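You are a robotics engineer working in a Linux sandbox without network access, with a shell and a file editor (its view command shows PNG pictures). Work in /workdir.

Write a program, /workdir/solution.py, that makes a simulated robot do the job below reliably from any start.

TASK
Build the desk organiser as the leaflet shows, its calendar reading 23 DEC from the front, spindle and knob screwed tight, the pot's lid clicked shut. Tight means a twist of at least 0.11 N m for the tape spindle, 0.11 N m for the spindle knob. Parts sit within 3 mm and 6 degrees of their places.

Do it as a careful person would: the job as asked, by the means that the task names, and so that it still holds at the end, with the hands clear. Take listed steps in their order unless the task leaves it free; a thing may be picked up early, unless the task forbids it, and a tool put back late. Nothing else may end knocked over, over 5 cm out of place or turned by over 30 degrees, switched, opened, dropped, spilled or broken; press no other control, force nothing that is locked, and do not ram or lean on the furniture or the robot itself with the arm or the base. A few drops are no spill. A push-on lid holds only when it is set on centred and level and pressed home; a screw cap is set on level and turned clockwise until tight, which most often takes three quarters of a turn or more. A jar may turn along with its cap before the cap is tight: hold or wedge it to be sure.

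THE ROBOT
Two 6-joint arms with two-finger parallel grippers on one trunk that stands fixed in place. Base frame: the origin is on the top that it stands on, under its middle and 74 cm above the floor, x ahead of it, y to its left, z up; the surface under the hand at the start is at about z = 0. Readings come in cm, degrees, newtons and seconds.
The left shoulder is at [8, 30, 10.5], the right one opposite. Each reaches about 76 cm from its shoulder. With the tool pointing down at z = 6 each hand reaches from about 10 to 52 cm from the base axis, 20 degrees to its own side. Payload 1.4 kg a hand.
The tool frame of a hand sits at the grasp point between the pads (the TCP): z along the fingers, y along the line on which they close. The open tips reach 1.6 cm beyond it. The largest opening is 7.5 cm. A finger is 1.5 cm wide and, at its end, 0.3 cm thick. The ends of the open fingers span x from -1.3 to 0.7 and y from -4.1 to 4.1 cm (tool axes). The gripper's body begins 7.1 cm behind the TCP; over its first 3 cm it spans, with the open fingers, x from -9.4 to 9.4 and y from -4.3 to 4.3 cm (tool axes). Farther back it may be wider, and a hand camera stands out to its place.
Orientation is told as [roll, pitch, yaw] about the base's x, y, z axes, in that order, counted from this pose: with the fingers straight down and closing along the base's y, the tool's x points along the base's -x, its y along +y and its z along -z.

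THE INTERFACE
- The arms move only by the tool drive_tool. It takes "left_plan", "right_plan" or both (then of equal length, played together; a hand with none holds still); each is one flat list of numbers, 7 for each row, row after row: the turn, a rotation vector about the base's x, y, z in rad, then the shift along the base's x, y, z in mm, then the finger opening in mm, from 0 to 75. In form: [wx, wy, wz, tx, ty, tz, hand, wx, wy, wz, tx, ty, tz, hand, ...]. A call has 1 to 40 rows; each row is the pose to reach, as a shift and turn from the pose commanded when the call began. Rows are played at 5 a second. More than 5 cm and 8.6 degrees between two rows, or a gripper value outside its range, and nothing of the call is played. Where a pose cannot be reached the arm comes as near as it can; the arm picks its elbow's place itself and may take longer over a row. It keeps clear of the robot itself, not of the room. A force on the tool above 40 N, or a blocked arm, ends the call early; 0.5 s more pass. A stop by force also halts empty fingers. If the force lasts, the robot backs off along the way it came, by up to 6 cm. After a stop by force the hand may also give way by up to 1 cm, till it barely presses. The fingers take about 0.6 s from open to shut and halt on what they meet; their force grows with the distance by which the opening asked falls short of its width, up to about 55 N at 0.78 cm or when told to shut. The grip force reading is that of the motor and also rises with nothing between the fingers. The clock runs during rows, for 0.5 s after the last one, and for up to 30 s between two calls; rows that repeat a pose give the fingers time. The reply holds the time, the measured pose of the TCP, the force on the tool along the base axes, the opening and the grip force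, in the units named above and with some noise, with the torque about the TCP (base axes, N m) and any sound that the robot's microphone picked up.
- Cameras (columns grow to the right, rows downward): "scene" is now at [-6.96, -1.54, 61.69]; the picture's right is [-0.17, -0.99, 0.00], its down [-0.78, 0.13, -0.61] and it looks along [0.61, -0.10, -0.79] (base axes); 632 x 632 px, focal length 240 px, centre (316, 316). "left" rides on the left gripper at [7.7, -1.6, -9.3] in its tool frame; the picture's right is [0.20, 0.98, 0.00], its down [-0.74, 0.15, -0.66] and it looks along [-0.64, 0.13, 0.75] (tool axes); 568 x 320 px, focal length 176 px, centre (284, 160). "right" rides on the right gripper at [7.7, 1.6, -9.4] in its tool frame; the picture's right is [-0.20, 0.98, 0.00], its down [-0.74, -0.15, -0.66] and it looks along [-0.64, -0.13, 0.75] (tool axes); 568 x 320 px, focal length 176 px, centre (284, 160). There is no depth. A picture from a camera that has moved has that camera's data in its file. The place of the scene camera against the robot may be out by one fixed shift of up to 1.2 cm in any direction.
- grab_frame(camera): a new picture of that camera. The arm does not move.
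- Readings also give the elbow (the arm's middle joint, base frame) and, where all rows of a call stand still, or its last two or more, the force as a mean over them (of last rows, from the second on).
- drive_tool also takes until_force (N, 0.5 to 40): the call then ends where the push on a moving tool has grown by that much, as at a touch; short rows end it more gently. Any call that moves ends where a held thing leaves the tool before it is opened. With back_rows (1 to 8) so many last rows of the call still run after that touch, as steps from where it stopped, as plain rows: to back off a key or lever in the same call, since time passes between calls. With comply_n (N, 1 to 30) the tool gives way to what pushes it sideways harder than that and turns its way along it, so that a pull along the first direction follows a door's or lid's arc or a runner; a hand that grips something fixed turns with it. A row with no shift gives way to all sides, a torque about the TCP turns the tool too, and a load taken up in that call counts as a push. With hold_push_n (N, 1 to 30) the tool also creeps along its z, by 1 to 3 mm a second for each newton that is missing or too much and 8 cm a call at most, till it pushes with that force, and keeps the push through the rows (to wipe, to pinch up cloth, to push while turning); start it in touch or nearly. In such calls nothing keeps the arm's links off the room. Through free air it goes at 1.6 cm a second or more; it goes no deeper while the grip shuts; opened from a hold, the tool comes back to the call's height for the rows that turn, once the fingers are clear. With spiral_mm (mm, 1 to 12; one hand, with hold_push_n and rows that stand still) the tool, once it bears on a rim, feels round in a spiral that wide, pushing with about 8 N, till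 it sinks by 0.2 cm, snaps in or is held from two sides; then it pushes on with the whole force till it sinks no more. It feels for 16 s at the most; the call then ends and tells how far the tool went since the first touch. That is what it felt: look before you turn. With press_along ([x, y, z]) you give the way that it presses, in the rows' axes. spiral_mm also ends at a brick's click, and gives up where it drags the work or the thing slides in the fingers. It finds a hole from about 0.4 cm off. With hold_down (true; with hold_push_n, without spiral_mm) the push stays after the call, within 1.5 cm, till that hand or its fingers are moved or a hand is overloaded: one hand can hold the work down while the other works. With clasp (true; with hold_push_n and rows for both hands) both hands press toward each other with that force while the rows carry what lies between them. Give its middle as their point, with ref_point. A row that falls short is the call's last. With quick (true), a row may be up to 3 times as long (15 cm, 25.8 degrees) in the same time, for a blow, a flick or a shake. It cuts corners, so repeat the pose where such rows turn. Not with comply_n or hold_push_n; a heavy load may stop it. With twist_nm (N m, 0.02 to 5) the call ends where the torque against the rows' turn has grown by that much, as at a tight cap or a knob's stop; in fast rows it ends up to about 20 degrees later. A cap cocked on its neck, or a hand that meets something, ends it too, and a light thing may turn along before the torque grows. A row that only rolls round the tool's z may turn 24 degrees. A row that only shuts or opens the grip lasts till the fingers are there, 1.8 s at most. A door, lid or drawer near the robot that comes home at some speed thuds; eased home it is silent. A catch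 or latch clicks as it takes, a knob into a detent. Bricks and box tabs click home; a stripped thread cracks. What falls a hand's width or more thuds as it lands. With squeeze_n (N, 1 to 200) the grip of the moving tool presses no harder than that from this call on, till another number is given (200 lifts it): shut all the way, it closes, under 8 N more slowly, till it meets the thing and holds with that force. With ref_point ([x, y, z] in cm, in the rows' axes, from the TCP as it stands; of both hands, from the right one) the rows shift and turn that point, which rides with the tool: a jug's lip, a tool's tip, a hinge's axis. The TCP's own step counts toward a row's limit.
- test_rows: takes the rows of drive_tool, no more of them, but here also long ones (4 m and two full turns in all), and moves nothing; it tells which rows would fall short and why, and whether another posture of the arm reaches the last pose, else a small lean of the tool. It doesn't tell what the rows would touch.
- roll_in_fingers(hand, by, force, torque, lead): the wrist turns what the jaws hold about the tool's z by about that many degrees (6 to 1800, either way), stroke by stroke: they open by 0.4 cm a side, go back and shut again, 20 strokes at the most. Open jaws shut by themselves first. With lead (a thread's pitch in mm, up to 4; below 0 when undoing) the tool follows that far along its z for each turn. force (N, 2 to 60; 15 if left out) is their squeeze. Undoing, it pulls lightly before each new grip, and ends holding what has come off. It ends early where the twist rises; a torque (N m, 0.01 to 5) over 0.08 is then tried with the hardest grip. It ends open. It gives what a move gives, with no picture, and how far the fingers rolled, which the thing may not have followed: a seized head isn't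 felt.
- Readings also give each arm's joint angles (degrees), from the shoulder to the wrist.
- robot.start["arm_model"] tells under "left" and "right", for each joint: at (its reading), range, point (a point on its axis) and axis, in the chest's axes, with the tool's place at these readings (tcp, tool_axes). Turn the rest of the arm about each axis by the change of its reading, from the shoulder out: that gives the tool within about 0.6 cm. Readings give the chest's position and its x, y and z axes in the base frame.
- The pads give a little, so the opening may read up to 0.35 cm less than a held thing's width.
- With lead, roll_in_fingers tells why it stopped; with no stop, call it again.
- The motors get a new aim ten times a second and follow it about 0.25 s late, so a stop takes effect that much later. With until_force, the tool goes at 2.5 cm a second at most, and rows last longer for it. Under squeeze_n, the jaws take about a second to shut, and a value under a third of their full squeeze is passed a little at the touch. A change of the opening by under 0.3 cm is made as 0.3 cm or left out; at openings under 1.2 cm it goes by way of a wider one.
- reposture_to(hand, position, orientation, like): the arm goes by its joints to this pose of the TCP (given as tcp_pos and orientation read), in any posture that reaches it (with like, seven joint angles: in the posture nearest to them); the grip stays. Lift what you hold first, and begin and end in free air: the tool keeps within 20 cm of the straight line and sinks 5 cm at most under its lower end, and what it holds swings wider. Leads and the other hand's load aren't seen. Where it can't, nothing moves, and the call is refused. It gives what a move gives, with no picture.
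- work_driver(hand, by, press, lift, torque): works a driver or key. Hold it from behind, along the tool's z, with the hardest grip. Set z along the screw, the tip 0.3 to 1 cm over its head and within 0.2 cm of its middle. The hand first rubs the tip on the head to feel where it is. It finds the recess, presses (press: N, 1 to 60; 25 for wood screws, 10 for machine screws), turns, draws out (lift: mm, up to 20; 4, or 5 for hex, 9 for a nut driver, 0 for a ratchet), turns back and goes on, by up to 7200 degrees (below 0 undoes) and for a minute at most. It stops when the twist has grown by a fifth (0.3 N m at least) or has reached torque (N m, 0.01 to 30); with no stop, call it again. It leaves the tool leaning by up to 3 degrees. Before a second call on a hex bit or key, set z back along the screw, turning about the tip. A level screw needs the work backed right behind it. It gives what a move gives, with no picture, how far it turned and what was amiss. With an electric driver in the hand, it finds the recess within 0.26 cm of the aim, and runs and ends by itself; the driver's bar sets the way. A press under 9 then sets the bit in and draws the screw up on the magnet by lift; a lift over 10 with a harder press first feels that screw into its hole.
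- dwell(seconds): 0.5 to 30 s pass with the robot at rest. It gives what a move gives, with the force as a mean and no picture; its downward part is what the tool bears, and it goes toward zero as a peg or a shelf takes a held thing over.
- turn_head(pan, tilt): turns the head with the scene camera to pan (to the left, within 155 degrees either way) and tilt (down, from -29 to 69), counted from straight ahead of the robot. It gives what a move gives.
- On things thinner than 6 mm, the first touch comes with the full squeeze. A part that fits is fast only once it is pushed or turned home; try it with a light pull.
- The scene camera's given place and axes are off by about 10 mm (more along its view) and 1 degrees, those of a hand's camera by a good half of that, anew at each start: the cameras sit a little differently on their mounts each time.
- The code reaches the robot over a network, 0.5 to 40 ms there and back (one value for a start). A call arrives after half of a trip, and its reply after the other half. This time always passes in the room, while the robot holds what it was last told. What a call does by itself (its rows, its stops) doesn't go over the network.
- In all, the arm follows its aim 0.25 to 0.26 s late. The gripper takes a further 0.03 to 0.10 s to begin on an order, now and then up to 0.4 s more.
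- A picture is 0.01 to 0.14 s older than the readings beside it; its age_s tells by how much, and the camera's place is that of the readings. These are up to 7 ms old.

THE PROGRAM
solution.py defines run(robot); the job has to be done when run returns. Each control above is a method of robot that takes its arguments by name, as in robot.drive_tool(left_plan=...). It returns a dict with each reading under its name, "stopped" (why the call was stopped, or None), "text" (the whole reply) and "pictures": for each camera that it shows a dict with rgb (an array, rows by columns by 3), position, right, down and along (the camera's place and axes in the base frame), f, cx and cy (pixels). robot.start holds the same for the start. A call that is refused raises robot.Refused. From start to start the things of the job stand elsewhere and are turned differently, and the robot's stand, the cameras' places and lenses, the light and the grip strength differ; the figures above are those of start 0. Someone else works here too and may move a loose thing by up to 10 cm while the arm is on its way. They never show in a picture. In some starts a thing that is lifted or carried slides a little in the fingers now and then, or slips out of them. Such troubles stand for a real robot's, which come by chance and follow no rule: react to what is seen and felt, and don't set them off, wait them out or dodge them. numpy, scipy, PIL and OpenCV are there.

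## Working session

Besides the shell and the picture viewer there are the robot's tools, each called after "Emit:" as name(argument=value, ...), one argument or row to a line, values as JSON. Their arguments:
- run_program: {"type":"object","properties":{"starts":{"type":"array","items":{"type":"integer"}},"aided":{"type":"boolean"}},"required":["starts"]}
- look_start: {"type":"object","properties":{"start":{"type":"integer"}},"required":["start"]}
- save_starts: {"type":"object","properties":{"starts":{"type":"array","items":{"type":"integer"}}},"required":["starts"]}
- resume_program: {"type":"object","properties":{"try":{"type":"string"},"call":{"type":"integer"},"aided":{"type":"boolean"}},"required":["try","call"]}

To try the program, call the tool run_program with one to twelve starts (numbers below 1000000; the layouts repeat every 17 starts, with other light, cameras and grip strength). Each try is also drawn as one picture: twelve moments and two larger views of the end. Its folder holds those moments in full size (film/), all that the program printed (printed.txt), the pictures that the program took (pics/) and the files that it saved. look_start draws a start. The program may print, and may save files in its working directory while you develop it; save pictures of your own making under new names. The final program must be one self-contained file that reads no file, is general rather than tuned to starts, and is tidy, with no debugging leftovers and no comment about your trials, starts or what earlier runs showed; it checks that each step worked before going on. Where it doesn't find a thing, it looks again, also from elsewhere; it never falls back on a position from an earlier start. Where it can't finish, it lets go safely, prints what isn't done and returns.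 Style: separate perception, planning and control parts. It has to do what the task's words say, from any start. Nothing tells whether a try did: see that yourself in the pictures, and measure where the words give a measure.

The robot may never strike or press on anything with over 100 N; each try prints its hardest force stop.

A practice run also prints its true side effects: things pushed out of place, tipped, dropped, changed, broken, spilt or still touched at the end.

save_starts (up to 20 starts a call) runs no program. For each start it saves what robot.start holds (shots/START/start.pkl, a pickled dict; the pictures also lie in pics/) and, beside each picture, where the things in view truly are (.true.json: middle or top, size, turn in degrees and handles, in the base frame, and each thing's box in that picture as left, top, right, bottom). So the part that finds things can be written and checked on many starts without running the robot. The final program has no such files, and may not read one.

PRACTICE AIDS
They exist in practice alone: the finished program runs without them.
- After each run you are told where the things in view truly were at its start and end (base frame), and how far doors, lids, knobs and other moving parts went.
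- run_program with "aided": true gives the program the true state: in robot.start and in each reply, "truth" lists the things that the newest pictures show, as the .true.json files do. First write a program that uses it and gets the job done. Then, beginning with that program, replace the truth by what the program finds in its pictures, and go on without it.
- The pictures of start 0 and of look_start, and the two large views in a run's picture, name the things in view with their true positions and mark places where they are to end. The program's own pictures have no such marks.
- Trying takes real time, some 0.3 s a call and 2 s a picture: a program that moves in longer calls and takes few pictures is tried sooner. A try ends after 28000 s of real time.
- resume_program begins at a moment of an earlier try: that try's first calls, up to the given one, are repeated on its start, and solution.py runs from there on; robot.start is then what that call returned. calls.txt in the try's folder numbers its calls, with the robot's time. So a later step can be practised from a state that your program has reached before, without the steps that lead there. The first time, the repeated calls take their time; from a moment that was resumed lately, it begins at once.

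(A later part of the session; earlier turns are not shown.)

```bash
cd /workdir; cat src/50_routes.py src/55_moves.py
```

```text
# ---------------------------------------------------------------------------
# Planning: free space, routes and viewpoints
# ---------------------------------------------------------------------------

ROOM = 1.6
TALLEST_PART = 10.5
# How far the gripper goes for a radian of each joint.
LEVERS = np.array([40, 35, 30, 24, 18, 12])
PARKED = {"left": hand_pose((26, 44, 17), 35 * DEG, 8 * DEG), "right": hand_pose((6, -56, 17), -90 * DEG, 8 * DEG)}


def padded(points, pad):
    return np.c_[points, np.full(len(points), pad)]


@functools.cache
def surface_of(solid, step):
    return solid.surface(step)


def gripper_body(opening):
    """Points on the gripper, each with the padding that it needs."""
    fingers = [padded(surface_of(solid, 0.7 if solid.centre[2] > -2 else 1.3) + side * opening / 2 * Y, 0.0)
               for side, solid in FINGER_SOLIDS]
    return np.vstack(fingers + [padded(surface_of(solid, 2.4), 0.4) for solid in (RAIL, MOTOR, CAMERA_ARM)])


def loaded_body(opening, part, in_hand):
    load = [padded(apply(in_hand, surface_of(solid, 1.2)), 0.0) for solid in part.shape.solids]
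    return np.vstack([gripper_body(opening)] + load)


class Space:
    """What one arm can run into; alone takes it that the other arm has made way.
    Each obstacle has the clearance that a grasp should keep from it."""

    def __init__(self, world, side, without=None, alone=False):
        self.hand = world.hands[side]
        other_arm = [] if alone else world.arm_solids(SIDES[1 - SIDES.index(side)])
        rows = [(solid, place, 1.0, ROOM) for solid, place in other_arm + [(POST, pose())]]
        for thing in world.known():
            if thing is not without and thing.parent is not self.hand:
                pad = 0.7 if thing.name == "leaflet" or not (thing.sure or thing.fixture) else 0.0
                wish = 0.3 if thing.fixture and not pad else 0.8 if thing.seated else ROOM
                rows += [(solid, place, pad, wish) for solid, place in thing.placed_solids()]
        self.obstacles = [row[:3] for row in rows]
        self.wishes = np.array([0.3] + [row[3] for row in rows])
        self.blind = bool(world.missing())

    def gaps(self, joints, body):
        """For each posture, its height over the table and its distance from each obstacle."""
        points, tools = self.hand.frames_at(joints)
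        shares = np.linspace(0.2, 1, 5)[:, None]
        links = [points[:, [i]] + shares * (points[:, [i + 1]] - points[:, [i]]) for i in (2, 3)]
        cloud = np.concatenate([apply_each(tools, body[:, :3])] + links, 1)
        pads = np.r_[body[:, 3], np.full(10, 4.5)]
        lowest = cloud[..., 2] - pads
        gaps = np.full((len(joints), len(self.obstacles) + 1), 2 * ROOM)
        gaps[:, 0] = lowest.min(1)
        low, high = (cloud - pads[:, None]).min(1), (cloud + pads[:, None]).max(1)
        for column, (solid, place, pad) in enumerate(self.obstacles, 1):
            corners = apply(place, solid.corners)
            least, most = corners.min(0) - 2 * ROOM - pad, corners.max(0) + 2 * ROOM + pad
            near = ((high > least) & (low < most)).all(1)
            rows, columns = np.nonzero(near[:, None] & (lowest < most[2]))
            if len(rows):
                distances = solid.distance(apply(inverse(place), cloud[rows, columns])) - pads[columns] - pad
                np.minimum.at(gaps[:, column], rows, distances)
        return gaps

    def clearance(self, joints, body):
        """For each posture, its clearance and how little a route should like it."""
        gaps = self.gaps(joints, body)
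        clearance = np.minimum(gaps.min(1), gaps[:, 0] - TALLEST_PART * self.blind)
        return clearance, 0.5 * np.maximum(2 * ROOM - clearance, 0) ** 2 + 0.3 * np.maximum(TALLEST_PART + ROOM - gaps[:, 0], 0)

    def rise_to_open(self, opening):
        """How far the hand has to rise before its fingers can safely take another opening."""
        change = abs(opening - self.hand.opening)
        if change < 0.3:
            return 0.0
        body = np.vstack([gripper_body(width) for width in np.linspace(self.hand.opening, opening, 2 + int(change))])
        gaps = self.gaps(self.hand.joints_for(shifted(self.hand.pose, np.arange(7)[:, None] * Z)), body)
        return float(np.minimum(gaps.min(1), 0.5).argmax())

    def waypoints(self, start, end, count, random):
        """Postures above and between two others; where the wrist can bend no farther, the tool leans outward."""
        chain = self.hand.chain
        shifts = random.normal(0, 0.4, (count, 3))
        shifts[:6], shifts[:, 2] = 0, 1
        shifts *= np.r_[1.5, 3, 5, 7, 10, 13, random.uniform(2, 16, count - 6)][:, None]
        a, b = (chain.solve(shifted(chain.forward(joints), shifts)) for joints in (start, end))
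        middles = a + random.uniform(0, 1, (count, 6)) * (b - a)
        middles += random.normal((0, -8, 4, 0, 0, 0), (5, 12, 12, 8, 8, 15), (count, 6)) * DEG
        return np.clip(np.vstack([a, b, middles]), chain.LOW + DEG, chain.HIGH - DEG)

    def route(self, start, end, body, count=24):
        """The postures and clearances along a safe way, or None. Legs are checked once they look best."""
        if self.gaps(end[None], body).min() < -0.2:
            return None
        nodes = np.vstack([start, end, self.waypoints(start, end, count, np.random.default_rng(count))])
        clearance, dislike = self.clearance(nodes, body)

        def needed(joints):
            away = np.linalg.norm((joints[:, None] - nodes[:2]) * LEVERS, axis=2)
            return np.minimum((clearance[:2] - 0.15 + 0.1 * np.maximum(away - 8, 0)).min(1), ROOM)

        lengths = np.linalg.norm((nodes[:, None] - nodes) * LEVERS, axis=2)
        weights = np.where(clearance >= needed(nodes), 1 + dislike, math.inf)
        costs, legs = (lengths + 1e-6) * (weights[:, None] + weights) / 2 + 1, {}
        while len(legs) < 25 * count:
            _, before = dijkstra(costs, indices=0, return_predecessors=True)
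            if before[1] < 0:
                break
            way = [(before[1], 1)]
            while way[0][0]:
                way.insert(0, (before[way[0][0]], way[0][0]))
            if all(leg in legs for leg in way):
                return [np.concatenate(column) for column in zip(*(legs[leg] for leg in way))]
            for a, b in set(way) - set(legs):
                joints = np.linspace(nodes[a], nodes[b], 2 + int(lengths[a, b] / 1.5))
                gaps, dislikes = self.clearance(joints, body)
                legs[a, b] = joints, gaps
                costs[a, b] = lengths[a, b] * (1 + dislikes.mean()) + 1 if (gaps >= needed(joints)).all() else math.inf
        return self.route(start, end, body, 3 * count) if count < 70 else None


def reach_cost(hand, joints):
    margin = hand.chain.margin(joints)
    return np.where(margin > DEG, 3 * DEG / np.maximum(margin, DEG), math.inf)


def next_sight(world, part, busy):
    """A thing that is still in doubt and the point to look at for it, or None twice."""
    here = world.hands[busy or "right"].pose[:3, 3]
    sights = [(thing, thing.pose[:3, 3]) for thing in world.known()
              if not (thing.fixture or thing.holder or thing.sure and (thing.legible or thing is not part))]
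    for thing in world.missing():
        near = np.exp(-0.5 * (np.linalg.norm(world.ground - world.likely_place(thing), axis=1) / 13) ** 2)
        chance = (near + 0.01) * np.exp(-world.searched) ** 0.7
        spread = np.exp(-(np.linalg.norm(world.ground[:, None] - world.ground, axis=2) / 8) ** 2)
        sights.append((thing, world.ground[(spread @ chance).argmax()]))
    return min(sights, key=lambda sight: norm(sight[1] - here), default=(None, None))


def plan_view(world, thing, target, earlier, busy):
    """An arm and its posture for a close look at a point, unlike the earlier camera places."""
    shapes = np.array(list(itertools.product(np.arange(-180, 180, 15) * DEG, (0, 5, 11), (4 * DEG, 14 * DEG, 28 * DEG))))
    yaws, backs, leans = shapes.T
    spots = target * [1, 1, 0] - backs[:, None] * (rot_z(yaws) @ X) + 15.5 * Z
    tools, options = hand_pose(spots, yaws, leans), []
    for side, hand in world.hands.items():
        if world.load_of(hand):
            continue
        joints = hand.joints_for(tools)
        cameras = tools @ world.cameras[side].local
        sight = target - cameras[:, :3, 3]
        costs = reach_cost(hand, joints) + np.linalg.norm(sight, axis=1) / 4 + 1.5 * (side != busy)
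        costs += np.linalg.norm((joints - hand.joints) * LEVERS, axis=1) / 40
        costs += 8 * np.maximum(0.85 - (unit(sight) * cameras[:, :3, 2]).sum(1), 0)
        if thing.known and thing.kind.round and not thing.legible:
            costs -= 15 * abs(unit(sight) @ thing.pose[:3, 2])
        for place in earlier:
            costs += 6 * np.exp(-(np.linalg.norm(cameras[:, :3, 3] - place, axis=1) / 8) ** 2)
        options += [(costs[i], side, joints[i], tools[i]) for i in np.argsort(costs)[:40] if costs[i] < math.inf]
    spaces, best = {side: Space(world, side, alone=True) for side in SIDES}, (math.inf, None, None)
    for cost, side, joints, tool in sorted(options, key=lambda row: row[0]):
        if cost < best[0] and spaces[side].gaps(joints[None], gripper_body(WIDEST)).min() > ROOM:
            cost += 8 * world.hidden_share(side, tool, target, WIDEST)
            best = min(best, (cost, side, joints), key=lambda row: row[0])
    return best[1:]
# ---------------------------------------------------------------------------
# Planning: grasps, and the moves that bring a part to its seat
# ---------------------------------------------------------------------------

PICK_GAP, RELEASE_GAP = 0.7, 0.2
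REGRASP_COST = 6.0
# grasp is the tool's pose in the part's axes. spot is the part's pose on the table, or None
# for its seat, where it is to be turned by spin.
Move = collections.namedtuple("Move", "side grasp width spin spot")


@functools.cache
def grasps_of(kind):
    """Tool poses in a part's axes, the width between the pads in each, and its cost."""
    rows = []
    for grip in kind.grips:
        first = X if grip.closing @ Z else -Z
        for angle in np.arange(-180, 180, 7.5):
            along = rot(grip.closing * angle * DEG) @ first
            rotation = np.c_[np.cross(grip.closing, along), grip.closing, along]
            rows += [(pose(point - depth * along, rotation), grip.width, 0.4 * i + 0.8 * k)
                     for i, point in enumerate(grip.points) for k, depth in enumerate(grip.depths)
                     if abs(angle) <= grip.lean]
    return [np.array(column) for column in zip(*rows)]


def way_out(tool):
    """The most upward direction in which open fingers can leave what is between them."""
    return unit(Z - tool[:3, 1] * tool[2, 1])


def way_out_length(part, place, tool):
    """How far the open fingers have to go to be clear of the part."""
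    top = apply(place, part.shape.corners)[:, 2].max()
    return max(top + 1.0 - apply(tool, 1.6 * Z)[2], 2.0)


def screw_stroke(world, side, part, grasp, sense):
    """The postures along the longest stroke that an arm can make round a part on its stud."""
    hand, seat = world.hands[side], seat_pose(world, part)
    angles = sense * np.arange(48) * 5 * DEG
    heights = seat_error(world, part)[0][2] + PITCH * np.minimum(angles, 0) / (2 * math.pi)
    spins = rot_z(yaw_of(inverse(seat) @ hand.pose @ inverse(grasp)) + angles)
    joints = hand.joints_for(seat @ pose(heights[:, None] * Z, spins) @ grasp)
    margins = hand.chain.margin(joints)
    gaps = Space(world, side, part).gaps(joints, gripper_body(part.shape.size[0] + 2 * PICK_GAP)).min(1)
    free = (margins >= min(4 * DEG, margins[0])) & (gaps >= min(0.3, gaps[0] - 0.2))
    return np.vstack([hand.joints, joints[1:max(2, np.r_[free, False].argmin())]])


def free_spots(world, part):
    """Poses in which the part could be put down on flat, open ground."""
    points = grid_points((13, 46), (-62, 24), 3.0)
    radius = part.shape.radius
    around = world.floor((points[:, None] + circle(radius + 1, sides=12)).reshape(-1, 2)).reshape(len(points), -1)
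    floors = world.floor(points)
    room = np.linalg.norm(points[:, None] - [hand.chain.foot[:2] for hand in world.hands.values()], axis=2).min(1) - 12
    for thing in world.known():
        if thing is not part and thing.name not in ("tray", "rack"):
            level = apply(inverse(thing.pose), np.c_[points, floors + 1])
            room = np.minimum(room, thing.shape.distance(level) - radius)
    merit = np.where((np.ptp(np.c_[around, floors], axis=1) < 0.1) & (room > 1.5), np.minimum(room, 7), -math.inf)
    merit -= 0.06 * sum(np.linalg.norm(points - place[:2, 3], axis=1) for place in (part.pose, seat_pose(world, part)))
    attitudes = []
    for rest, turn in itertools.product(part.kind.rests, [UPRIGHT] if part.kind.round else part.kind.turns):
        if abs(rest @ turn @ part.shape.size)[2] < 5 or part.kind.round:
            attitudes += [rot_z(yaw * DEG) @ rest @ turn for yaw in range(0, 360 if part.kind.round else part.kind.period, 15)]
    attitudes = np.reshape(attitudes, (-1, 3, 3))
    heights = -(attitudes[:, 2] @ part.shape.corners.T).min(1)
    spots = []
    while len(spots) < 12 and merit.max() > -math.inf:
        best = merit.argmax()
        spots.append(pose(np.r_[points[best], floors[best]] + heights[:, None] * Z, attitudes))
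        merit[np.linalg.norm(points - points[best], axis=1) < 7] = -math.inf
    return np.reshape(spots, (-1, 4, 4))


class MovePlanner:
    """Searches for the cheapest chain of picks and placings, with either arm, from where a part
    lies to its seat. Costs are rough at first, and are made exact only along the best chain."""

    def __init__(self, world, part):
        self.world, self.part, self.kind = world, part, part.kind
        self.grasps, self.widths, self.preferences = grasps_of(part.kind)
        if part.holder:
            self.grasps = np.concatenate([inverse(part.local)[None], self.grasps])
            self.widths, self.preferences = np.r_[part.held_width + 0.1, self.widths], np.r_[0, self.preferences]
        self.spaces = {side: Space(world, side, part, alone=True) for side in SIDES}
        self.places, self.roles = np.zeros((0, 4, 4)), np.zeros(0, str)
        self.costs, self.exact = np.zeros((0, 2 * len(self.grasps))), set()
        self.add(part.pose @ self.kind.spins, "source")
        if part.holder:
            held = (0, len(self.grasps) * (part.holder is world.hands[SIDES[1]]))
            self.costs[:] = math.inf
            self.costs[held], self.exact = 0.0, {held}
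        self.add(seat_pose(world, part) @ self.kind.spins, "seat")

    def add(self, places, role):
        tools = places[:, None] @ self.grasps
        down, cant = -tools[..., 2, 2], abs(tools[..., 2, 1])
        bottoms = (places[:, 2, :3] @ self.part.shape.corners.T).min(1) + places[:, 2, 3]
        lowest = (tools[..., 2, :] @ np.array([(0.7, 0, 1.6, 1), (-0.55, 0, 1.6, 1), (-9.2, 0, -6.3, 1)]).T).min(-1)
        fit = (down > 0.3) & (cant < 0.4) & (lowest > bottoms[:, None])
        if role == "seat" and self.kind.fastening:
            fit &= self.grasps[:, 2, 2] < -0.993
        costs = np.full((len(places), 2, len(self.grasps)), math.inf)
        for index, side in enumerate(SIDES):
            hand = self.world.hands[side]
            joints = hand.joints_for(tools[fit])
            reach = reach_cost(hand, joints) + 5 * (role == "seat" and self.kind.fastening == "screw") * (joints[:, 5] > 0)
            costs[:, index][fit] = reach + (np.arccos(down[fit].clip(-1, 1)) / (25 * DEG)) ** 2 + 4 * cant[fit]
        costs += self.preferences / 2
        self.places, self.roles = np.concatenate([self.places, places]), np.r_[self.roles, [role] * len(places)]
        self.costs = np.vstack([self.costs, costs.reshape(-1, self.costs.shape[1])])

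    def column(self, column):
        index, grasp = divmod(column, len(self.grasps))
        return SIDES[index], self.grasps[grasp], self.widths[grasp]

    def crowding(self, row, column):
        """The cost of what stands near the gripper on its way in and out."""
        side, grasp, width = self.column(column)
        space, place, seat = self.spaces[side], self.places[row], self.roles[row] == "seat"
        tool = place @ grasp
        length = max(way_out_length(self.part, place, tool), seat * (self.kind.entry + 2.0))
        joints = space.hand.joints_for(shifted(tool, np.linspace(0, length, 6)[:, None] * way_out(tool)))
        opening = min(width + 2 * (RELEASE_GAP if seat else PICK_GAP), WIDEST)
        body = gripper_body(opening)
        gaps = space.gaps(joints, body).min(0)
        own = (self.part.shape.distance(apply(grasp, body[:, :3])) - body[:, 3]).min()
        if min(gaps.min(), own) < (0.0 if seat else 0.1) or space.hand.chain.margin(joints).min() < DEG / 2:
            return math.inf
        hidden_share = self.world.hidden_share(side, shifted(tool, length * Z), place[:3, 3], opening, self.part)
        return 0.6 * np.maximum(1 / (gaps + 0.05) - 1 / space.wishes, 0).sum() + 3 * hidden_share

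    def cheapest(self):
        """The cost of the best chain by the present costs, and its links: from, column, to."""
        ahead, stages = np.where(self.roles == "seat", 0.0, math.inf), []
        for _ in range(3 if "spot" in self.roles else 1):
            landing = self.costs + np.where(self.roles == "source", math.inf, ahead)[:, None]
            total = self.costs + landing.min(0) + REGRASP_COST
            stages.append((total.argmin(1), landing.argmin(0)))
            ahead = np.where(self.roles == "seat", 0.0, total.min(1))
        row = np.where(self.roles == "source", ahead, math.inf).argmin()
        cost, chain = ahead[row], []
        for columns, rows in reversed(stages):
            if cost < math.inf and self.roles[row] != "seat":
                chain.append((row, columns[row], rows[columns[row]]))
                row = chain[-1][2]
        return cost, chain

    def search(self, rounds):
        for _ in range(rounds):
            cost, chain = self.cheapest()
            rough = {(row, column) for start, column, end in chain for row in (start, end)} - self.exact
            if not rough:
                return cost, chain
            for entry in rough:
                self.costs[entry] += self.crowding(*entry)
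            self.exact |= rough
        unchecked = np.ones(self.costs.shape, bool)
        unchecked[tuple(zip(*self.exact))] = False
        kept, self.costs = self.costs, np.where(unchecked, math.inf, self.costs)
        best, self.costs = self.cheapest(), kept
        return best

    def first_move(self):
        """The move to make now, or None."""
        cost, chain = self.search(400)
        if cost > 2 * REGRASP_COST + 6 and not self.part.seated:
            self.add(free_spots(self.world, self.part), "spot")
            cost, chain = self.search(300)
        if cost == math.inf:
            return None
        start, column, end = chain[0]
        side, grasp, width = self.column(column)
        spin = self.kind.spins[start]
        if self.roles[end] == "spot":
            return Move(side, spin @ grasp, width, None, self.places[end] @ inverse(spin))
        return Move(side, spin @ grasp, width, self.kind.spins[end - len(self.kind.spins)] @ inverse(spin), None)
```

```bash
cd /workdir; cat src/60_arm.py exp/trace.py src/24_gripper.py src/20_shapes.py
```

```text
# ---------------------------------------------------------------------------
# Control: moving one arm
# ---------------------------------------------------------------------------


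class Setback(Exception):
    """A step did not go as planned."""


class Arm:
    """Brings a hand's true pose where it is wanted. Friction makes each joint trail its command."""

    TRAIL = np.array([0.15, 0.24, 0.2, 0.16, 0.22, 0.22]) * DEG

    def __init__(self, robot, world, side):
        self.robot, self.world, self.side = robot, world, side
        self.hand = world.hands[side]
        self.chain = self.hand.chain
        self.command, self.opening = self.hand.joints, self.hand.opening
        self.snapped = False

    def drive(self, rows, **options):
        """Plays rows of joint commands in one call. Tells whether nothing stopped the arm."""
        origin, tools = self.chain.forward(self.command), self.chain.forward(np.array(rows))
        turns = Rotation.from_matrix(tools[:, :3, :3] @ origin[:3, :3].T).as_rotvec()
        plan = np.c_[turns, 10 * (tools[:, :3, 3] - origin[:3, 3]), np.full(len(tools), 10 * min(self.opening, WIDEST))]
        reply = self.robot.drive_tool(**{f"{self.side}_plan": plan.ravel().tolist()}, **options)
        self.world.read(reply)
        self.command = self.hand.joints if reply["stopped"] else rows[-1]
        self.snapped |= any(sound in str(reply.get("heard")) for sound in ("snap", "click"))
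        part = self.world.load_of(self.hand)
        if part and self.opening == 0 and self.hand.opening < part.held_width - 0.35:
            part.dropped()
            raise Setback(f"the {part.name} slipped out")
        return not reply["stopped"]

    def play(self, path, speeds, pace=7 * DEG, pause=False, **options):
        """Follows some postures, at speeds in cm a row and turning by pace a row at most;
        with pause the fingers move first."""
        tools = self.chain.forward(path)
        steps = np.diff(path, axis=0)
        lengths = np.maximum(np.linalg.norm(np.diff(tools[:, :3, 3], axis=0), axis=1),
                             0.6 * np.linalg.norm(steps * LEVERS, axis=1))
        turns = Rotation.from_matrix(tools[1:, :3, :3] @ tools[:-1, :3, :3].swapaxes(1, 2)).magnitude()
        gone = lengths.cumsum() - lengths / 2
        speeds = np.minimum(speeds, 0.3 + 0.6 * np.minimum(gone, lengths.sum() - gone))
        times = np.r_[0, (np.maximum(lengths / speeds, turns / pace) + 1e-6).cumsum()]
        ticks = np.linspace(0, times[-1], math.ceil(times[-1]) + 1)
        postures = np.transpose([np.interp(ticks, times, column) for column in path.T])
        rows, lead, last = [self.command] * pause, self.lead(), self.hand.joints
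        for joints in postures[1:]:
            moving = abs(joints - last) > 0.04 * DEG
            lead, last = np.where(moving, self.TRAIL * np.sign(joints - last), lead), np.where(moving, joints, last)
            rows.append(joints + lead)
        rows.append(rows[-1])
        return all(self.drive(chunk, **options) for chunk in np.array_split(rows, math.ceil(len(rows) / 40)))

    def lead(self):
        """The share of the command's lead over the readings that friction accounts for."""
        return np.clip(self.command - self.hand.joints, -1.2 * self.TRAIL, 1.2 * self.TRAIL)

    def relax(self):
        """In free air the command cannot be far from the readings."""
        self.command = self.hand.joints + self.lead()

    def ease(self):
        """Takes the push off whatever the tool bears on."""
        for _ in range(2):
            if (abs(self.command - self.hand.joints) > 2 * self.TRAIL).any():
                self.drive(np.linspace(self.command, self.hand.joints, 4)[1:])

    def glide(self, goal, speed=1.5, leeway=0.5 * DEG, **options):
        """Moves the tool along a straight line, as far as the joints' ranges let it."""
        step = difference(self.hand.pose, goal)
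        shares = np.linspace(0, 1, 3 + int(2 * norm(step[:3]) + 20 * norm(step[3:])))
        path = self.hand.joints_for(np.array([nudged(self.hand.pose, share * step) for share in shares]))
        if self.chain.margin(path[1:]).min() < -leeway:
            raise Setback("a place is out of reach")
        path = np.clip(path, self.chain.LOW, self.chain.HIGH)
        path[0] = self.hand.joints
        return self.play(path, speed, **options)

    def move(self, goal, speed=1.5):
        """A straight move through free air."""
        if not self.glide(goal, speed):
            raise Setback("the arm was stopped")
        self.relax()

    def settle(self, goal, tolerance, point=(0, 0, 0), height_weight=1.0):
        """Corrects the tool's pose until a point in its axes is in place."""
        for _ in range(3):
            miss = apply(goal, point) - apply(self.hand.pose, point)
            trace("settle", miss, difference(self.hand.pose, goal)[3:] / DEG)
            if norm(miss * [1, 1, height_weight]) < tolerance and norm(difference(self.hand.pose, goal)[3:]) < tolerance / 7:
                break
            self.move(goal)

    def travel(self, joints, opening=None):
        """Goes to a posture, round everything that is known; empty fingers take a new opening."""
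        space, load = Space(self.world, self.side), self.world.load_of(self.hand)
        if opening is not None:
            rise = space.rise_to_open(opening)
            if rise:
                self.glide(shifted(self.hand.pose, rise * Z), 1.0, math.pi)
            self.opening = opening
        width = max(self.hand.opening, self.opening)
        route = space.route(self.hand.joints, joints, loaded_body(width, load, load.local) if load else gripper_body(width))
        if route is None:
            raise Setback("there is no free way")
        if not self.play(route[0], np.clip(route[1][1:], 0.8, 3.0 if load else 3.5)):
            raise Setback("the arm was stopped")
        self.relax()

    def park(self):
        self.travel(self.hand.joints_for(PARKED[self.side]), None if self.world.load_of(self.hand) else WIDEST)

    def withdraw(self, part, opening):
        """Opens the fingers and takes them up and away from a part."""
        self.ease()
        tool, self.opening = self.hand.pose, min(opening, WIDEST)
        goal = shifted(tool, way_out_length(part, part.pose, tool) * way_out(tool))
        if not any(self.glide(goal, 1.0, math.pi, pause=True) for _ in range(2)):
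            raise Setback("the arm was stopped")
        self.relax()

    def grip(self, squeeze):
        self.opening = 0
        self.drive([self.command], squeeze_n=squeeze)

    def rub(self, goal, sweep, drift):
        """Swings the tool to and fro about a pose, while it drifts to one side and the other."""
        swings = np.sin(np.arange(1, 41) * math.pi / 4)
        drifts = np.interp(np.arange(1, 41), (0, 6, 14, 36, 40), (0, 0, 1, -1, 0))
        self.drive(self.hand.joints_for(shifted(goal, swings[:, None] * sweep + drifts[:, None] * drift)))

    def press(self, goal, depth, newtons):
        """Aims below a pose, which makes the soft arm bear down, up to a force."""
        self.drive(self.hand.joints_for(shifted(goal, -np.linspace(0.3, depth, 14)[:, None] * Z)), until_force=newtons)
        self.ease()


# ---- development only ----
import pickle, time, os
np.set_printoptions(precision=2, suppress=True, linewidth=200)
T0 = time.process_time(); NCALL = [0]; JOB = [None]; WALL = collections.Counter()
_init = Job.__init__
def init(self, robot):
    _init(self, robot); JOB[0] = self
    if ONLY: self.parts = [p for p in self.parts if any(o in p.name for o in ONLY)]
class DevStop(BaseException): pass
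RUBS = [0]
Job.__init__ = init
import sys, builtins
OUT = [open('log.txt', 'w'), sys.stdout]; SUMMARY = []
def print(*a, file=None, **k):
    builtins.print(*a, file=file or OUT[0], flush=True)
    if str(a[0]).startswith(('Stopped', 'Not done', 'The org')): SUMMARY.append(str(a[0])[:110])
def trace(*a):
    RUBS[0] += a[0] == 'rubbed'
    if a[0] == 'SETBACK':
        SUMMARY.append('%d %s' % (NCALL[0], a[1]))
        if len(SUMMARY) > MAXSET: raise DevStop
    print(' ', *[round(float(x), 2) if isinstance(x, (float, np.floating)) else x for x in a])
def desc(T):
    z = T[:3, 2]; return '%s lean%.0f yaw%.0f' % (T[:3, 3].round(1), math.acos(min(1, -z[2])) / DEG, math.atan2(-T[0, 1], T[1, 1]) / DEG)
def trace_move(job, part, m):
    dest = m.spot if m.spot is not None else seat_pose(job.world, part) @ m.spin
    print('MOVE call %d cpu %d %s %s %s -> %s %s' % (NCALL[0], time.process_time() - T0, part.name, m.side, desc(part.pose @ m.grasp), desc(dest @ m.grasp), 'seat' if m.spot is None else 'spot'), flush=True)
    snapshot(JOB[0])
def snapshot(job, name='snap'):
    w = job.world; S = dict(cov=w.belief.covariance, busy=job.scout.busy, world={k: getattr(w, k) for k in ('mounts', 'whites', 'searched', 'looks')}, members=[], arms={s: (a.command, a.opening) for s, a in job.arms.items()})
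    for m in w.belief.members:
        d = {k: v for k, v in m.__dict__.items() if k not in ('belief', 'kind', 'shape', 'chain', 'parent')}
        if hasattr(m, 'parent'): d['parent'] = None if m.parent is None else w.belief.members.index(m.parent)
        S['members'].append(d)
    pickle.dump(S, open(name + '%04d.pkl' % NCALL[0], 'wb'))
def restore(job, path):
    S = pickle.load(open(path, 'rb')); w = job.world; w.belief.covariance = S['cov']; job.scout.busy = S['busy']; w.__dict__.update(S['world'])
    for m, d in zip(w.belief.members, S['members']):
        if 'known' in d: d['placed'] = d.pop('known')
        m.__dict__.update(d)
        if d.get('parent') is not None: m.parent = w.belief.members[d['parent']]
    for s, a in job.arms.items(): a.command, a.opening = S['arms'][s]
def trace_view(w, v):
    k = 2; a = cv2.resize((255 * (v.rgb / 255.) ** .75).astype('u1'), None, fx=k, fy=k, interpolation=cv2.INTER_CUBIC); C = w.cameras[v.camera].pose
    for t in w.known():
        P = inverse(C) @ t.pose
        if not v.shows(apply(P, t.shape.edges[::8, :3])).any(): continue
        pr = EdgeProbe(v, t.shape, P, C[2, :3], w.blockers(v, t))
        for x, y in v.project(apply(P, pr.local)): cv2.circle(a, (int((x + .5) * k * 4), int((y + .5) * k * 4)), 3, (0, 255, 0) if t.seen == w.looks else (255, 0, 0), -1, cv2.LINE_AA, 2)
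    cv2.imwrite('o%04d.jpg' % NCALL[0], (a if v.camera == 'scene' else a[::-1, ::-1])[..., ::-1])
    odd = [t.name + ('' if t.known else ':missing') + ('' if t.sure or not t.known else '?') + ('' if t.legible else ':illegible') for t in w.things.values() if not t.fixture and not (t.sure and t.legible) or not t.known]
    print('  look', NCALL[0], v.camera, ', '.join(odd), flush=True)
class Spy:
    def __init__(s, robot): s.robot = robot; s.start = robot.start; s.Refused = robot.Refused; s.log = []; s.clock = 0
    def __getattr__(s, name):
        def call(**kw):
            t = time.time(); r = getattr(s.robot, name)(**kw); NCALL[0] += 1; WALL[name] += time.time() - t
            if name == 'grab_frame' and JOB[0]: snapshot(JOB[0], 'pre')
            cv2.imwrite('p%04d.png' % NCALL[0], list(r['pictures'].values())[0]['rgb'][..., ::-1]) if name == 'grab_frame' else None
            s.log.append((name, kw, {k: v for k, v in r.items() if k != 'pictures'}, {c: {k: v for k, v in p.items() if k != 'rgb'} for c, p in r.get('pictures', {}).items()}))
            if name != 'grab_frame':
                s.clock = r['clock']
                if s.clock > CLOCK: raise DevStop
                keys = ('clock', 'left', 'right', 'chest', 'head pan', 'stops so far')
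                extra = [l for l in r['text'].split('\n') if l.strip() and not l.startswith(keys)]
                side = kw.get('hand') or ('left' if 'left_plan' in kw else 'right')
                if extra or r['stopped'] or VERBOSE: print('   >', NCALL[0], name, {k: v for k, v in kw.items() if 'plan' not in k}, 't', r['clock'], 'F', r.get(side + '_wrist_force'), 'grip', r.get(side + '_opening'), r.get(side + '_gripper_force'), 'STOP' if r['stopped'] else '', extra, flush=True)
            return r
        return call
VERBOSE = False; RESUME = None; ONLY = None; CLOCK = 1700; MAXSET = 8; HOOK = None
real_run = run
def run(robot):
    spy = Spy(robot)
    try:
        if RESUME:
            NCALL[0] = int(RESUME[-8:-4]); print('FIRST', NCALL[0]); spy.start = pickle.load(open(os.path.dirname(RESUME) + '/start.pkl', 'rb'))
            Scout.begin = lambda self: restore(JOB[0], RESUME)
        pickle.dump(spy.start, open('start.pkl', 'wb'))
        if HOOK: job = Job(spy); job.scout.begin(); return HOOK(job)
        real_run(spy)
    except DevStop: SUMMARY.append('DEVSTOP')
    finally:
        pickle.dump(spy.log, open('log.pkl', 'wb')); print('calls', NCALL[0], 'cpu', time.process_time() - T0, {k: round(v) for k, v in WALL.items()}, file=OUT[0])
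        builtins.print('calls %d t %d rubs %d; ' % (NCALL[0], spy.clock, RUBS[0]) + '; '.join(SUMMARY)[-500:])
# ---------------------------------------------------------------------------
# The gripper, in the tool's axes
# ---------------------------------------------------------------------------

WIDEST = 7.5
# Sections of a finger: z, the x of its belly, and its thickness. Its back lies at x = 0.7.
FINGER = np.array([(1.6, -0.55, 0.28), (0.8, -1.24, 0.42), (-0.5, -2.22, 0.65), (-1.2, -2.7, 0.8),
                   (-2.0, -3.24, 1.13), (-3.4, -4.5, 1.71), (-4.8, -5.9, 2.29), (-5.8, -7.3, 2.45),
                   (-6.3, -9.2, 2.45), (-7.1, -9.2, 2.45)])


def finger_solid(first, last, side):
    return Solid([(x, side * y, z) for z, belly, thickness in FINGER[first:last + 1]
                  for x in (belly, 0.7) for y in (0, thickness)])


FINGER_SOLIDS = [(side, finger_solid(*span, side)) for side in (1, -1) for span in ((0, 3), (3, 7), (7, 9))]
RAIL = box((-9.4, -4.3, -9.3), (0.7, 4.3, -7.1))
MOTOR = prism(circle(3.0, (-4.4, 0), 12), -19.0, -9.3)
CAMERA_ARM = Solid([(x, side * y, z) for side in (1, -1) for x, y, z in
                    ((0.7, 2.5, -9.3), (0.7, 2.5, -13.5), (7.0, 3.2, -8.6), (9.6, 3.2, -8.2), (10.2, 3.2, -12.5))])


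def finger_shape(opening):
    """The fingers' edges as the hand's own camera sees them."""
    rows = []
    for side in (1, -1):
        def at(x, y, z):
            return x, side * (y + opening / 2), z
        for a, b in ((at(0.7, 0.3, 1.45), at(0.7, 0.74, -1.0)), (at(0.7, 0.88, -1.4), at(0.7, 2.29, -4.8))):
            rows.append(edge_rows(a, b, X, side * Y, OUTLINE, UNSEEN, trim=0))
        belly = [at(-0.64, 0, 1.45), at(-1.24, 0, 0.8), at(-2.22, 0, -0.5), at(-3.24, 0, -2.0)]
        for a, b in zip(belly, belly[1:]):
            rows.append(edge_rows(a, b, -side * Y, unit((-1, 0, 0.7)), OUTLINE, UNSEEN, trim=0))
        rows.append(edge_rows(at(0.7, 0, 1.6), at(0.7, 0.16, 1.6), X, Z, OUTLINE, UNSEEN))
    return Shape("black", [], edges=np.vstack(rows))


def gripper_solids(opening):
    """The gripper's solids, each with its pose in the tool's axes."""
    fingers = [(solid, pose(side * opening / 2 * Y)) for side, solid in FINGER_SOLIDS]
    return fingers + [(RAIL, np.eye(4)), (MOTOR, np.eye(4))]
# ---------------------------------------------------------------------------
# Shapes: convex solids, and the edges by which a camera can locate them
# ---------------------------------------------------------------------------

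UNSEEN, OUTLINE, SHADE = 0, 1, 2


def edge_rows(start, end, face_a, face_b, alone, both, step=0.25, trim=0.1):
    """Samples along one edge: point, tangent, the normals of its two faces, and how
    it looks when one of the faces is in view (alone) or both are."""
    start, end = np.asarray(start, float), np.asarray(end, float)
    length = norm(end - start)
    trim = trim if length > 1 else 0
    count = max(1, round((length - 2 * trim) / step))
    along = trim + (length - 2 * trim) * (np.arange(count) + 0.5) / count
    tangent = (end - start) / length
    rest = np.r_[tangent, face_a, face_b, alone, both, (length - 2 * trim) / count]
    return np.c_[start + along[:, None] * tangent, np.tile(rest, (count, 1))]


def rim_edges(polygon, z, alone, both, up=1, step=0.25):
    """The rim of a hole in a level face; the polygon runs anticlockwise."""
    corners = np.c_[polygon, np.full(len(polygon), z)]
    return np.vstack([edge_rows(a, b, up * Z, unit(np.cross(Z, b - a)), alone, both, step)
                      for a, b in zip(corners, np.roll(corners, -1, axis=0))])


def circle(radius, centre=(0, 0), sides=32):
    angles = 2 * math.pi * np.arange(sides) / sides
    return np.c_[np.cos(angles), np.sin(angles)] * radius + centre


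def rectangle(length, width, centre=(0, 0)):
    return np.array([[-1, -1], [1, -1], [1, 1], [-1, 1]]) * [length / 2, width / 2] + centre


class Solid:
    """The convex hull of some corners."""

    def __init__(self, corners):
        self.hull = ConvexHull(np.asarray(corners, float))
        self.corners = self.hull.points[self.hull.vertices]
        _, first = np.unique(self.hull.equations.round(4) + 0.0, axis=0, return_index=True)
        self.planes = self.hull.equations[first]
        self.centre = (self.corners.min(0) + self.corners.max(0)) / 2
        self.radius = np.linalg.norm(self.corners - self.centre, axis=1).max()

    def edges(self, step=0.25):
        hull, rows = self.hull, []
        for face, neighbours in enumerate(hull.neighbors):
            for corner, other in enumerate(neighbours):
                a, b = hull.equations[face, :3], hull.equations[other, :3]
                if other > face and a @ b < 0.9999:
                    ends = hull.points[np.delete(hull.simplices[face], corner)]
                    rows.append(edge_rows(*ends, a, b, OUTLINE, SHADE if a @ b < 0.75 else UNSEEN, step))
        return np.vstack(rows)

    def surface(self, step):
        """Points spread over the faces."""
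        rows = [self.corners]
        for plane in self.planes:
            face = self.corners[abs(self.corners @ plane[:3] + plane[3]) < 1e-3]
            count = math.ceil(np.linalg.norm(face - face[0], axis=1).max() / step * 2)
            u, v = (np.array(np.triu_indices(count + 1)) / count)[..., None]
            points = np.vstack([face[0] + u * (a - face[0]) + (1 - v) * (b - face[0])
                                for a, b in itertools.combinations(face[1:], 2)])
            rows.append(points[np.unique((points / step).round(), axis=0, return_index=True)[1]])
        points = np.vstack(rows)
        return points[np.unique((points / min(step / 2.5, 0.25 + step / 8)).round(), axis=0, return_index=True)[1]]

    def distance(self, points):
        """Below zero inside; outside it is never more than the true distance."""
        return (points @ self.planes[:, :3].T + self.planes[:, 3]).max(-1)

    def hides(self, eye, points, margin):
        """Which sight lines from the eye to the points pass through the grown solid."""
        outside = self.planes[:, :3] @ eye + self.planes[:, 3] - margin
        rate = (points - eye) @ self.planes[:, :3].T
        crossing = -outside / np.where(abs(rate) < 1e-9, 1e-9, rate)
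        enter = np.where(rate < 0, crossing, 0).max(1)
        return enter < np.where(rate >= 0, crossing, 1).min(1)


def prism(polygon, low, high):
    return Solid([(x, y, z) for x, y in polygon for z in (low, high)])


def turned_solid(*profile):
    """A round solid from pairs of radius and height."""
    return Solid([(x, y, z) for radius, z in profile for x, y in circle(radius)])


def box(low, high):
    return Solid(list(itertools.product(*zip(low, high))))


class Shape:
    """A rigid thing of one colour: its solids and its edges."""

    def __init__(self, colour, solids, marks=(), plain=(), step=0.25, edges=None):
        self.colour = colour
        self.solids = list(solids) + list(plain)
        self.edges = np.vstack([s.edges(step) for s in solids] + list(marks)) if edges is None else edges
        self.corners = np.vstack([s.corners for s in self.solids] or [self.edges[:, :3]])
        self.size = np.ptp(self.corners, axis=0)
        self.radius = np.linalg.norm(self.corners, axis=1).max()

    def distance(self, points):
        return np.min([s.distance(points) for s in self.solids], axis=0)
```

```bash
cd /workdir; ls runs | tail -12; cat dev/lg.sh; cat dev/rp.py; cat dev/hon.py; cat dev/zm.py
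```

```text
010_start2
010_start3
011_start16
011_start2
011_start5
011_start7
012_start0
012_start1
012_start16
012_start3
012_start4
012_start9
#!/bin/bash
# lg.sh RUN from to : compact log between calls
python3 - "$@" <<'P'
import sys,re,glob
t=open(glob.glob('/workdir/runs/%s*'%sys.argv[1])[0]+'/log.txt').read().split('\n'); a,b=int(sys.argv[2]),int(sys.argv[3]); drop=sys.argv[4].split(',') if len(sys.argv)>4 else ['settle','stroke','turned']
n=0; last=None; lastodd=None; line=''
for l in t:
    m=re.match(r'\s*(?:look|>|MOVE call) (\d+)',l)
    if m: n=int(m.group(1))
    if not a<=n<=b or not l.strip() or l.split()[0] in drop: continue
    l=re.sub(r'\s+',' ',l).strip().replace('[ ','[').replace(' ]',']').replace('True','T').replace('False','F').replace('; the commanded pose is now the measured one','').replace('drive_tool ','').replace("'press_along': [0, 0, -1], ",'')
    if l.startswith('look'):
        odd=','.join(x for x in ' '.join(l.split()[3:]).split(', ') if 'illeg' not in x or '?' in x or 'miss' in x)
        l='L%d%s'%(n,l.split()[2][0])+('('+odd+')' if odd!=lastodd and (odd or lastodd) else ''); lastodd=odd
    if l==last: continue
    last=l
    if l.startswith('MOVE'): print(line); line=l
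    else: line+=' | '+l
print(line)
P
from t1 import *
import types
src=open('/workdir/exp/trace.py').read(); exec(src[src.index('def restore'):src.index('def trace_view')])
def rundir(r): return glob.glob('/workdir/runs/%s*'%r)[0]
def picture(r,n):
    d=rundir(r); L=pickle.load(open(d+'/log.pkl','rb')); t=open(d+'/log.txt').read(); first=int(t.split('FIRST ')[1].split()[0]) if 'FIRST ' in t else 0
    e=L[n-1-first]; cam=e[1]['camera']; p=dict(e[3][cam]); p['rgb']=cv2.imread(d+'/p%04d.png'%n)[...,::-1].copy(); return cam,p
def state(r,n,name='pre'):
    d=rundir(r); w=World(pickle.load(open(d+'/start.pkl','rb'))); job=types.SimpleNamespace(world=w,arms={},scout=types.SimpleNamespace()); restore(job,d+'/%s%04d.pkl'%(name,n)); return w
def desc(T):
    z=T[:3,2]; return "%s lean%3.0f yaw%4.0f"%(T[:3,3].round(1),math.acos(min(1,-z[2]))/DEG,math.atan2(-T[0,1],T[1,1])/DEG)
from rp import *
import copy
# single-picture errors of seated parts, against their seats
def nearest(w,t):
    seat=w.base.pose@t.kind.seat; c=seat@t.kind.spins
    return c[np.argmin([norm(difference(x,t.pose)[3:]) for x in c])] if not t.kind.round else seat@pose(rotation=rot_z(yaw_of(inverse(seat)@t.pose)))
rows=collections.defaultdict(list); rng=np.random.default_rng(0)
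for run,lo in (('012_start4',100),('012_start16',60),('012_start3',60)):
    for f in sorted(glob.glob(rundir(run)+'/pre*.pkl'))[::2]:
        n=int(f[-8:-4])
        if n<lo: continue
        w=state(run,n); cam,p=picture(run,n)
        if cam=='scene': continue
        v=w.see(cam,p)
        if w.base.seen!=w.looks: continue
        for t in w.known():
            if not t.seated: continue
            S=nearest(w,t); C=inverse(w.cameras[cam].pose); cov=doubt(.2,.2,2.5,0 if t.kind.round else 2.5)
            if norm((C@S)[:3,3])>24: continue
            st=nudged(S,rng.standard_normal(6)*np.sqrt(np.diag(cov))*.5)
            F=Fit(v,t.shape,C@st,cov,w.cameras[cam].pose[2,:3],w.blockers(v,t))
            if F.length<70 or F.share<.4: continue
            e=difference(C@S,F.place); err=norm(F.place[:3,3])*.0012
            I=np.linalg.inv(np.eye(6)+F.information@doubt(err,err,err/t.shape.radius/DEG*1.5,err/t.shape.radius/DEG*1.5))@F.information
            P=cov@np.linalg.inv(np.eye(6)+I@cov)+doubt(.04,.03,.3,.5)
            rows[t.name.split()[-1]].append(np.r_[e[:3],e[3:]/DEG,e@np.linalg.solve(P,e),F.quality])
for k,r in rows.items():
    r=np.array(r); print('%-8s n%3d mean'%(k,len(r)),r[:,:3].mean(0).round(2),'rms',np.sqrt((r[:,:6]**2).mean(0)).round(2),'chi2 med %.1f p90 %.1f'%tuple(np.percentile(r[:,6],[50,90])),'q %.2f p10 %.2f'%(r[:,7].mean(),np.percentile(r[:,7],10)))
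from rp import *
# zm.py RUN part local-point calls... : zoomed raw crops round a point of a part, with the model's edges
run,name,pt=sys.argv[1],sys.argv[2],np.array(eval(sys.argv[3]),float); ims=[]; R=28; K=8
for n in map(int,sys.argv[4:]):
    w=state(run,n); cam,p=picture(run,n); v=w.see(cam,p); t=w.things[name]; C=inverse(w.cameras[cam].pose)
    cands=[apply(C@t.pose,pt*s) for s in ([1,1,1],[-1,1,1])]; c=v.project(min(cands,key=norm)).round().astype(int)
    a=np.pad((255*(v.rgb/255.)**.7).astype('u1'),((R,R),(R,R),(0,0)))[max(c[1],0):c[1]+2*R,max(c[0],0):c[0]+2*R]; a=cv2.resize(a,None,fx=K,fy=K,interpolation=cv2.INTER_CUBIC)
    for x,col in ((t,(255,0,0)),(w.base,(0,255,0))):
        pr=EdgeProbe(v,x.shape,C@x.pose,w.cameras[cam].pose[2,:3],w.blockers(v,x))
        for u in (v.project(apply(C@x.pose,pr.local))-c+R+.5)*K: cv2.circle(a,(int(u[0]),int(u[1])),2,col,-1)
    a=a[::-1,::-1].copy(); cv2.putText(a,str(n),(5,20),0,.7,(255,255,0),2); ims.append(a)
    sl=relation(w.base,t)[1]; print(n,seat_error(w,t)[0].round(2),np.sqrt(np.diag(w.belief.spread(sl))).round(3))
grid('a',ims,4)
```

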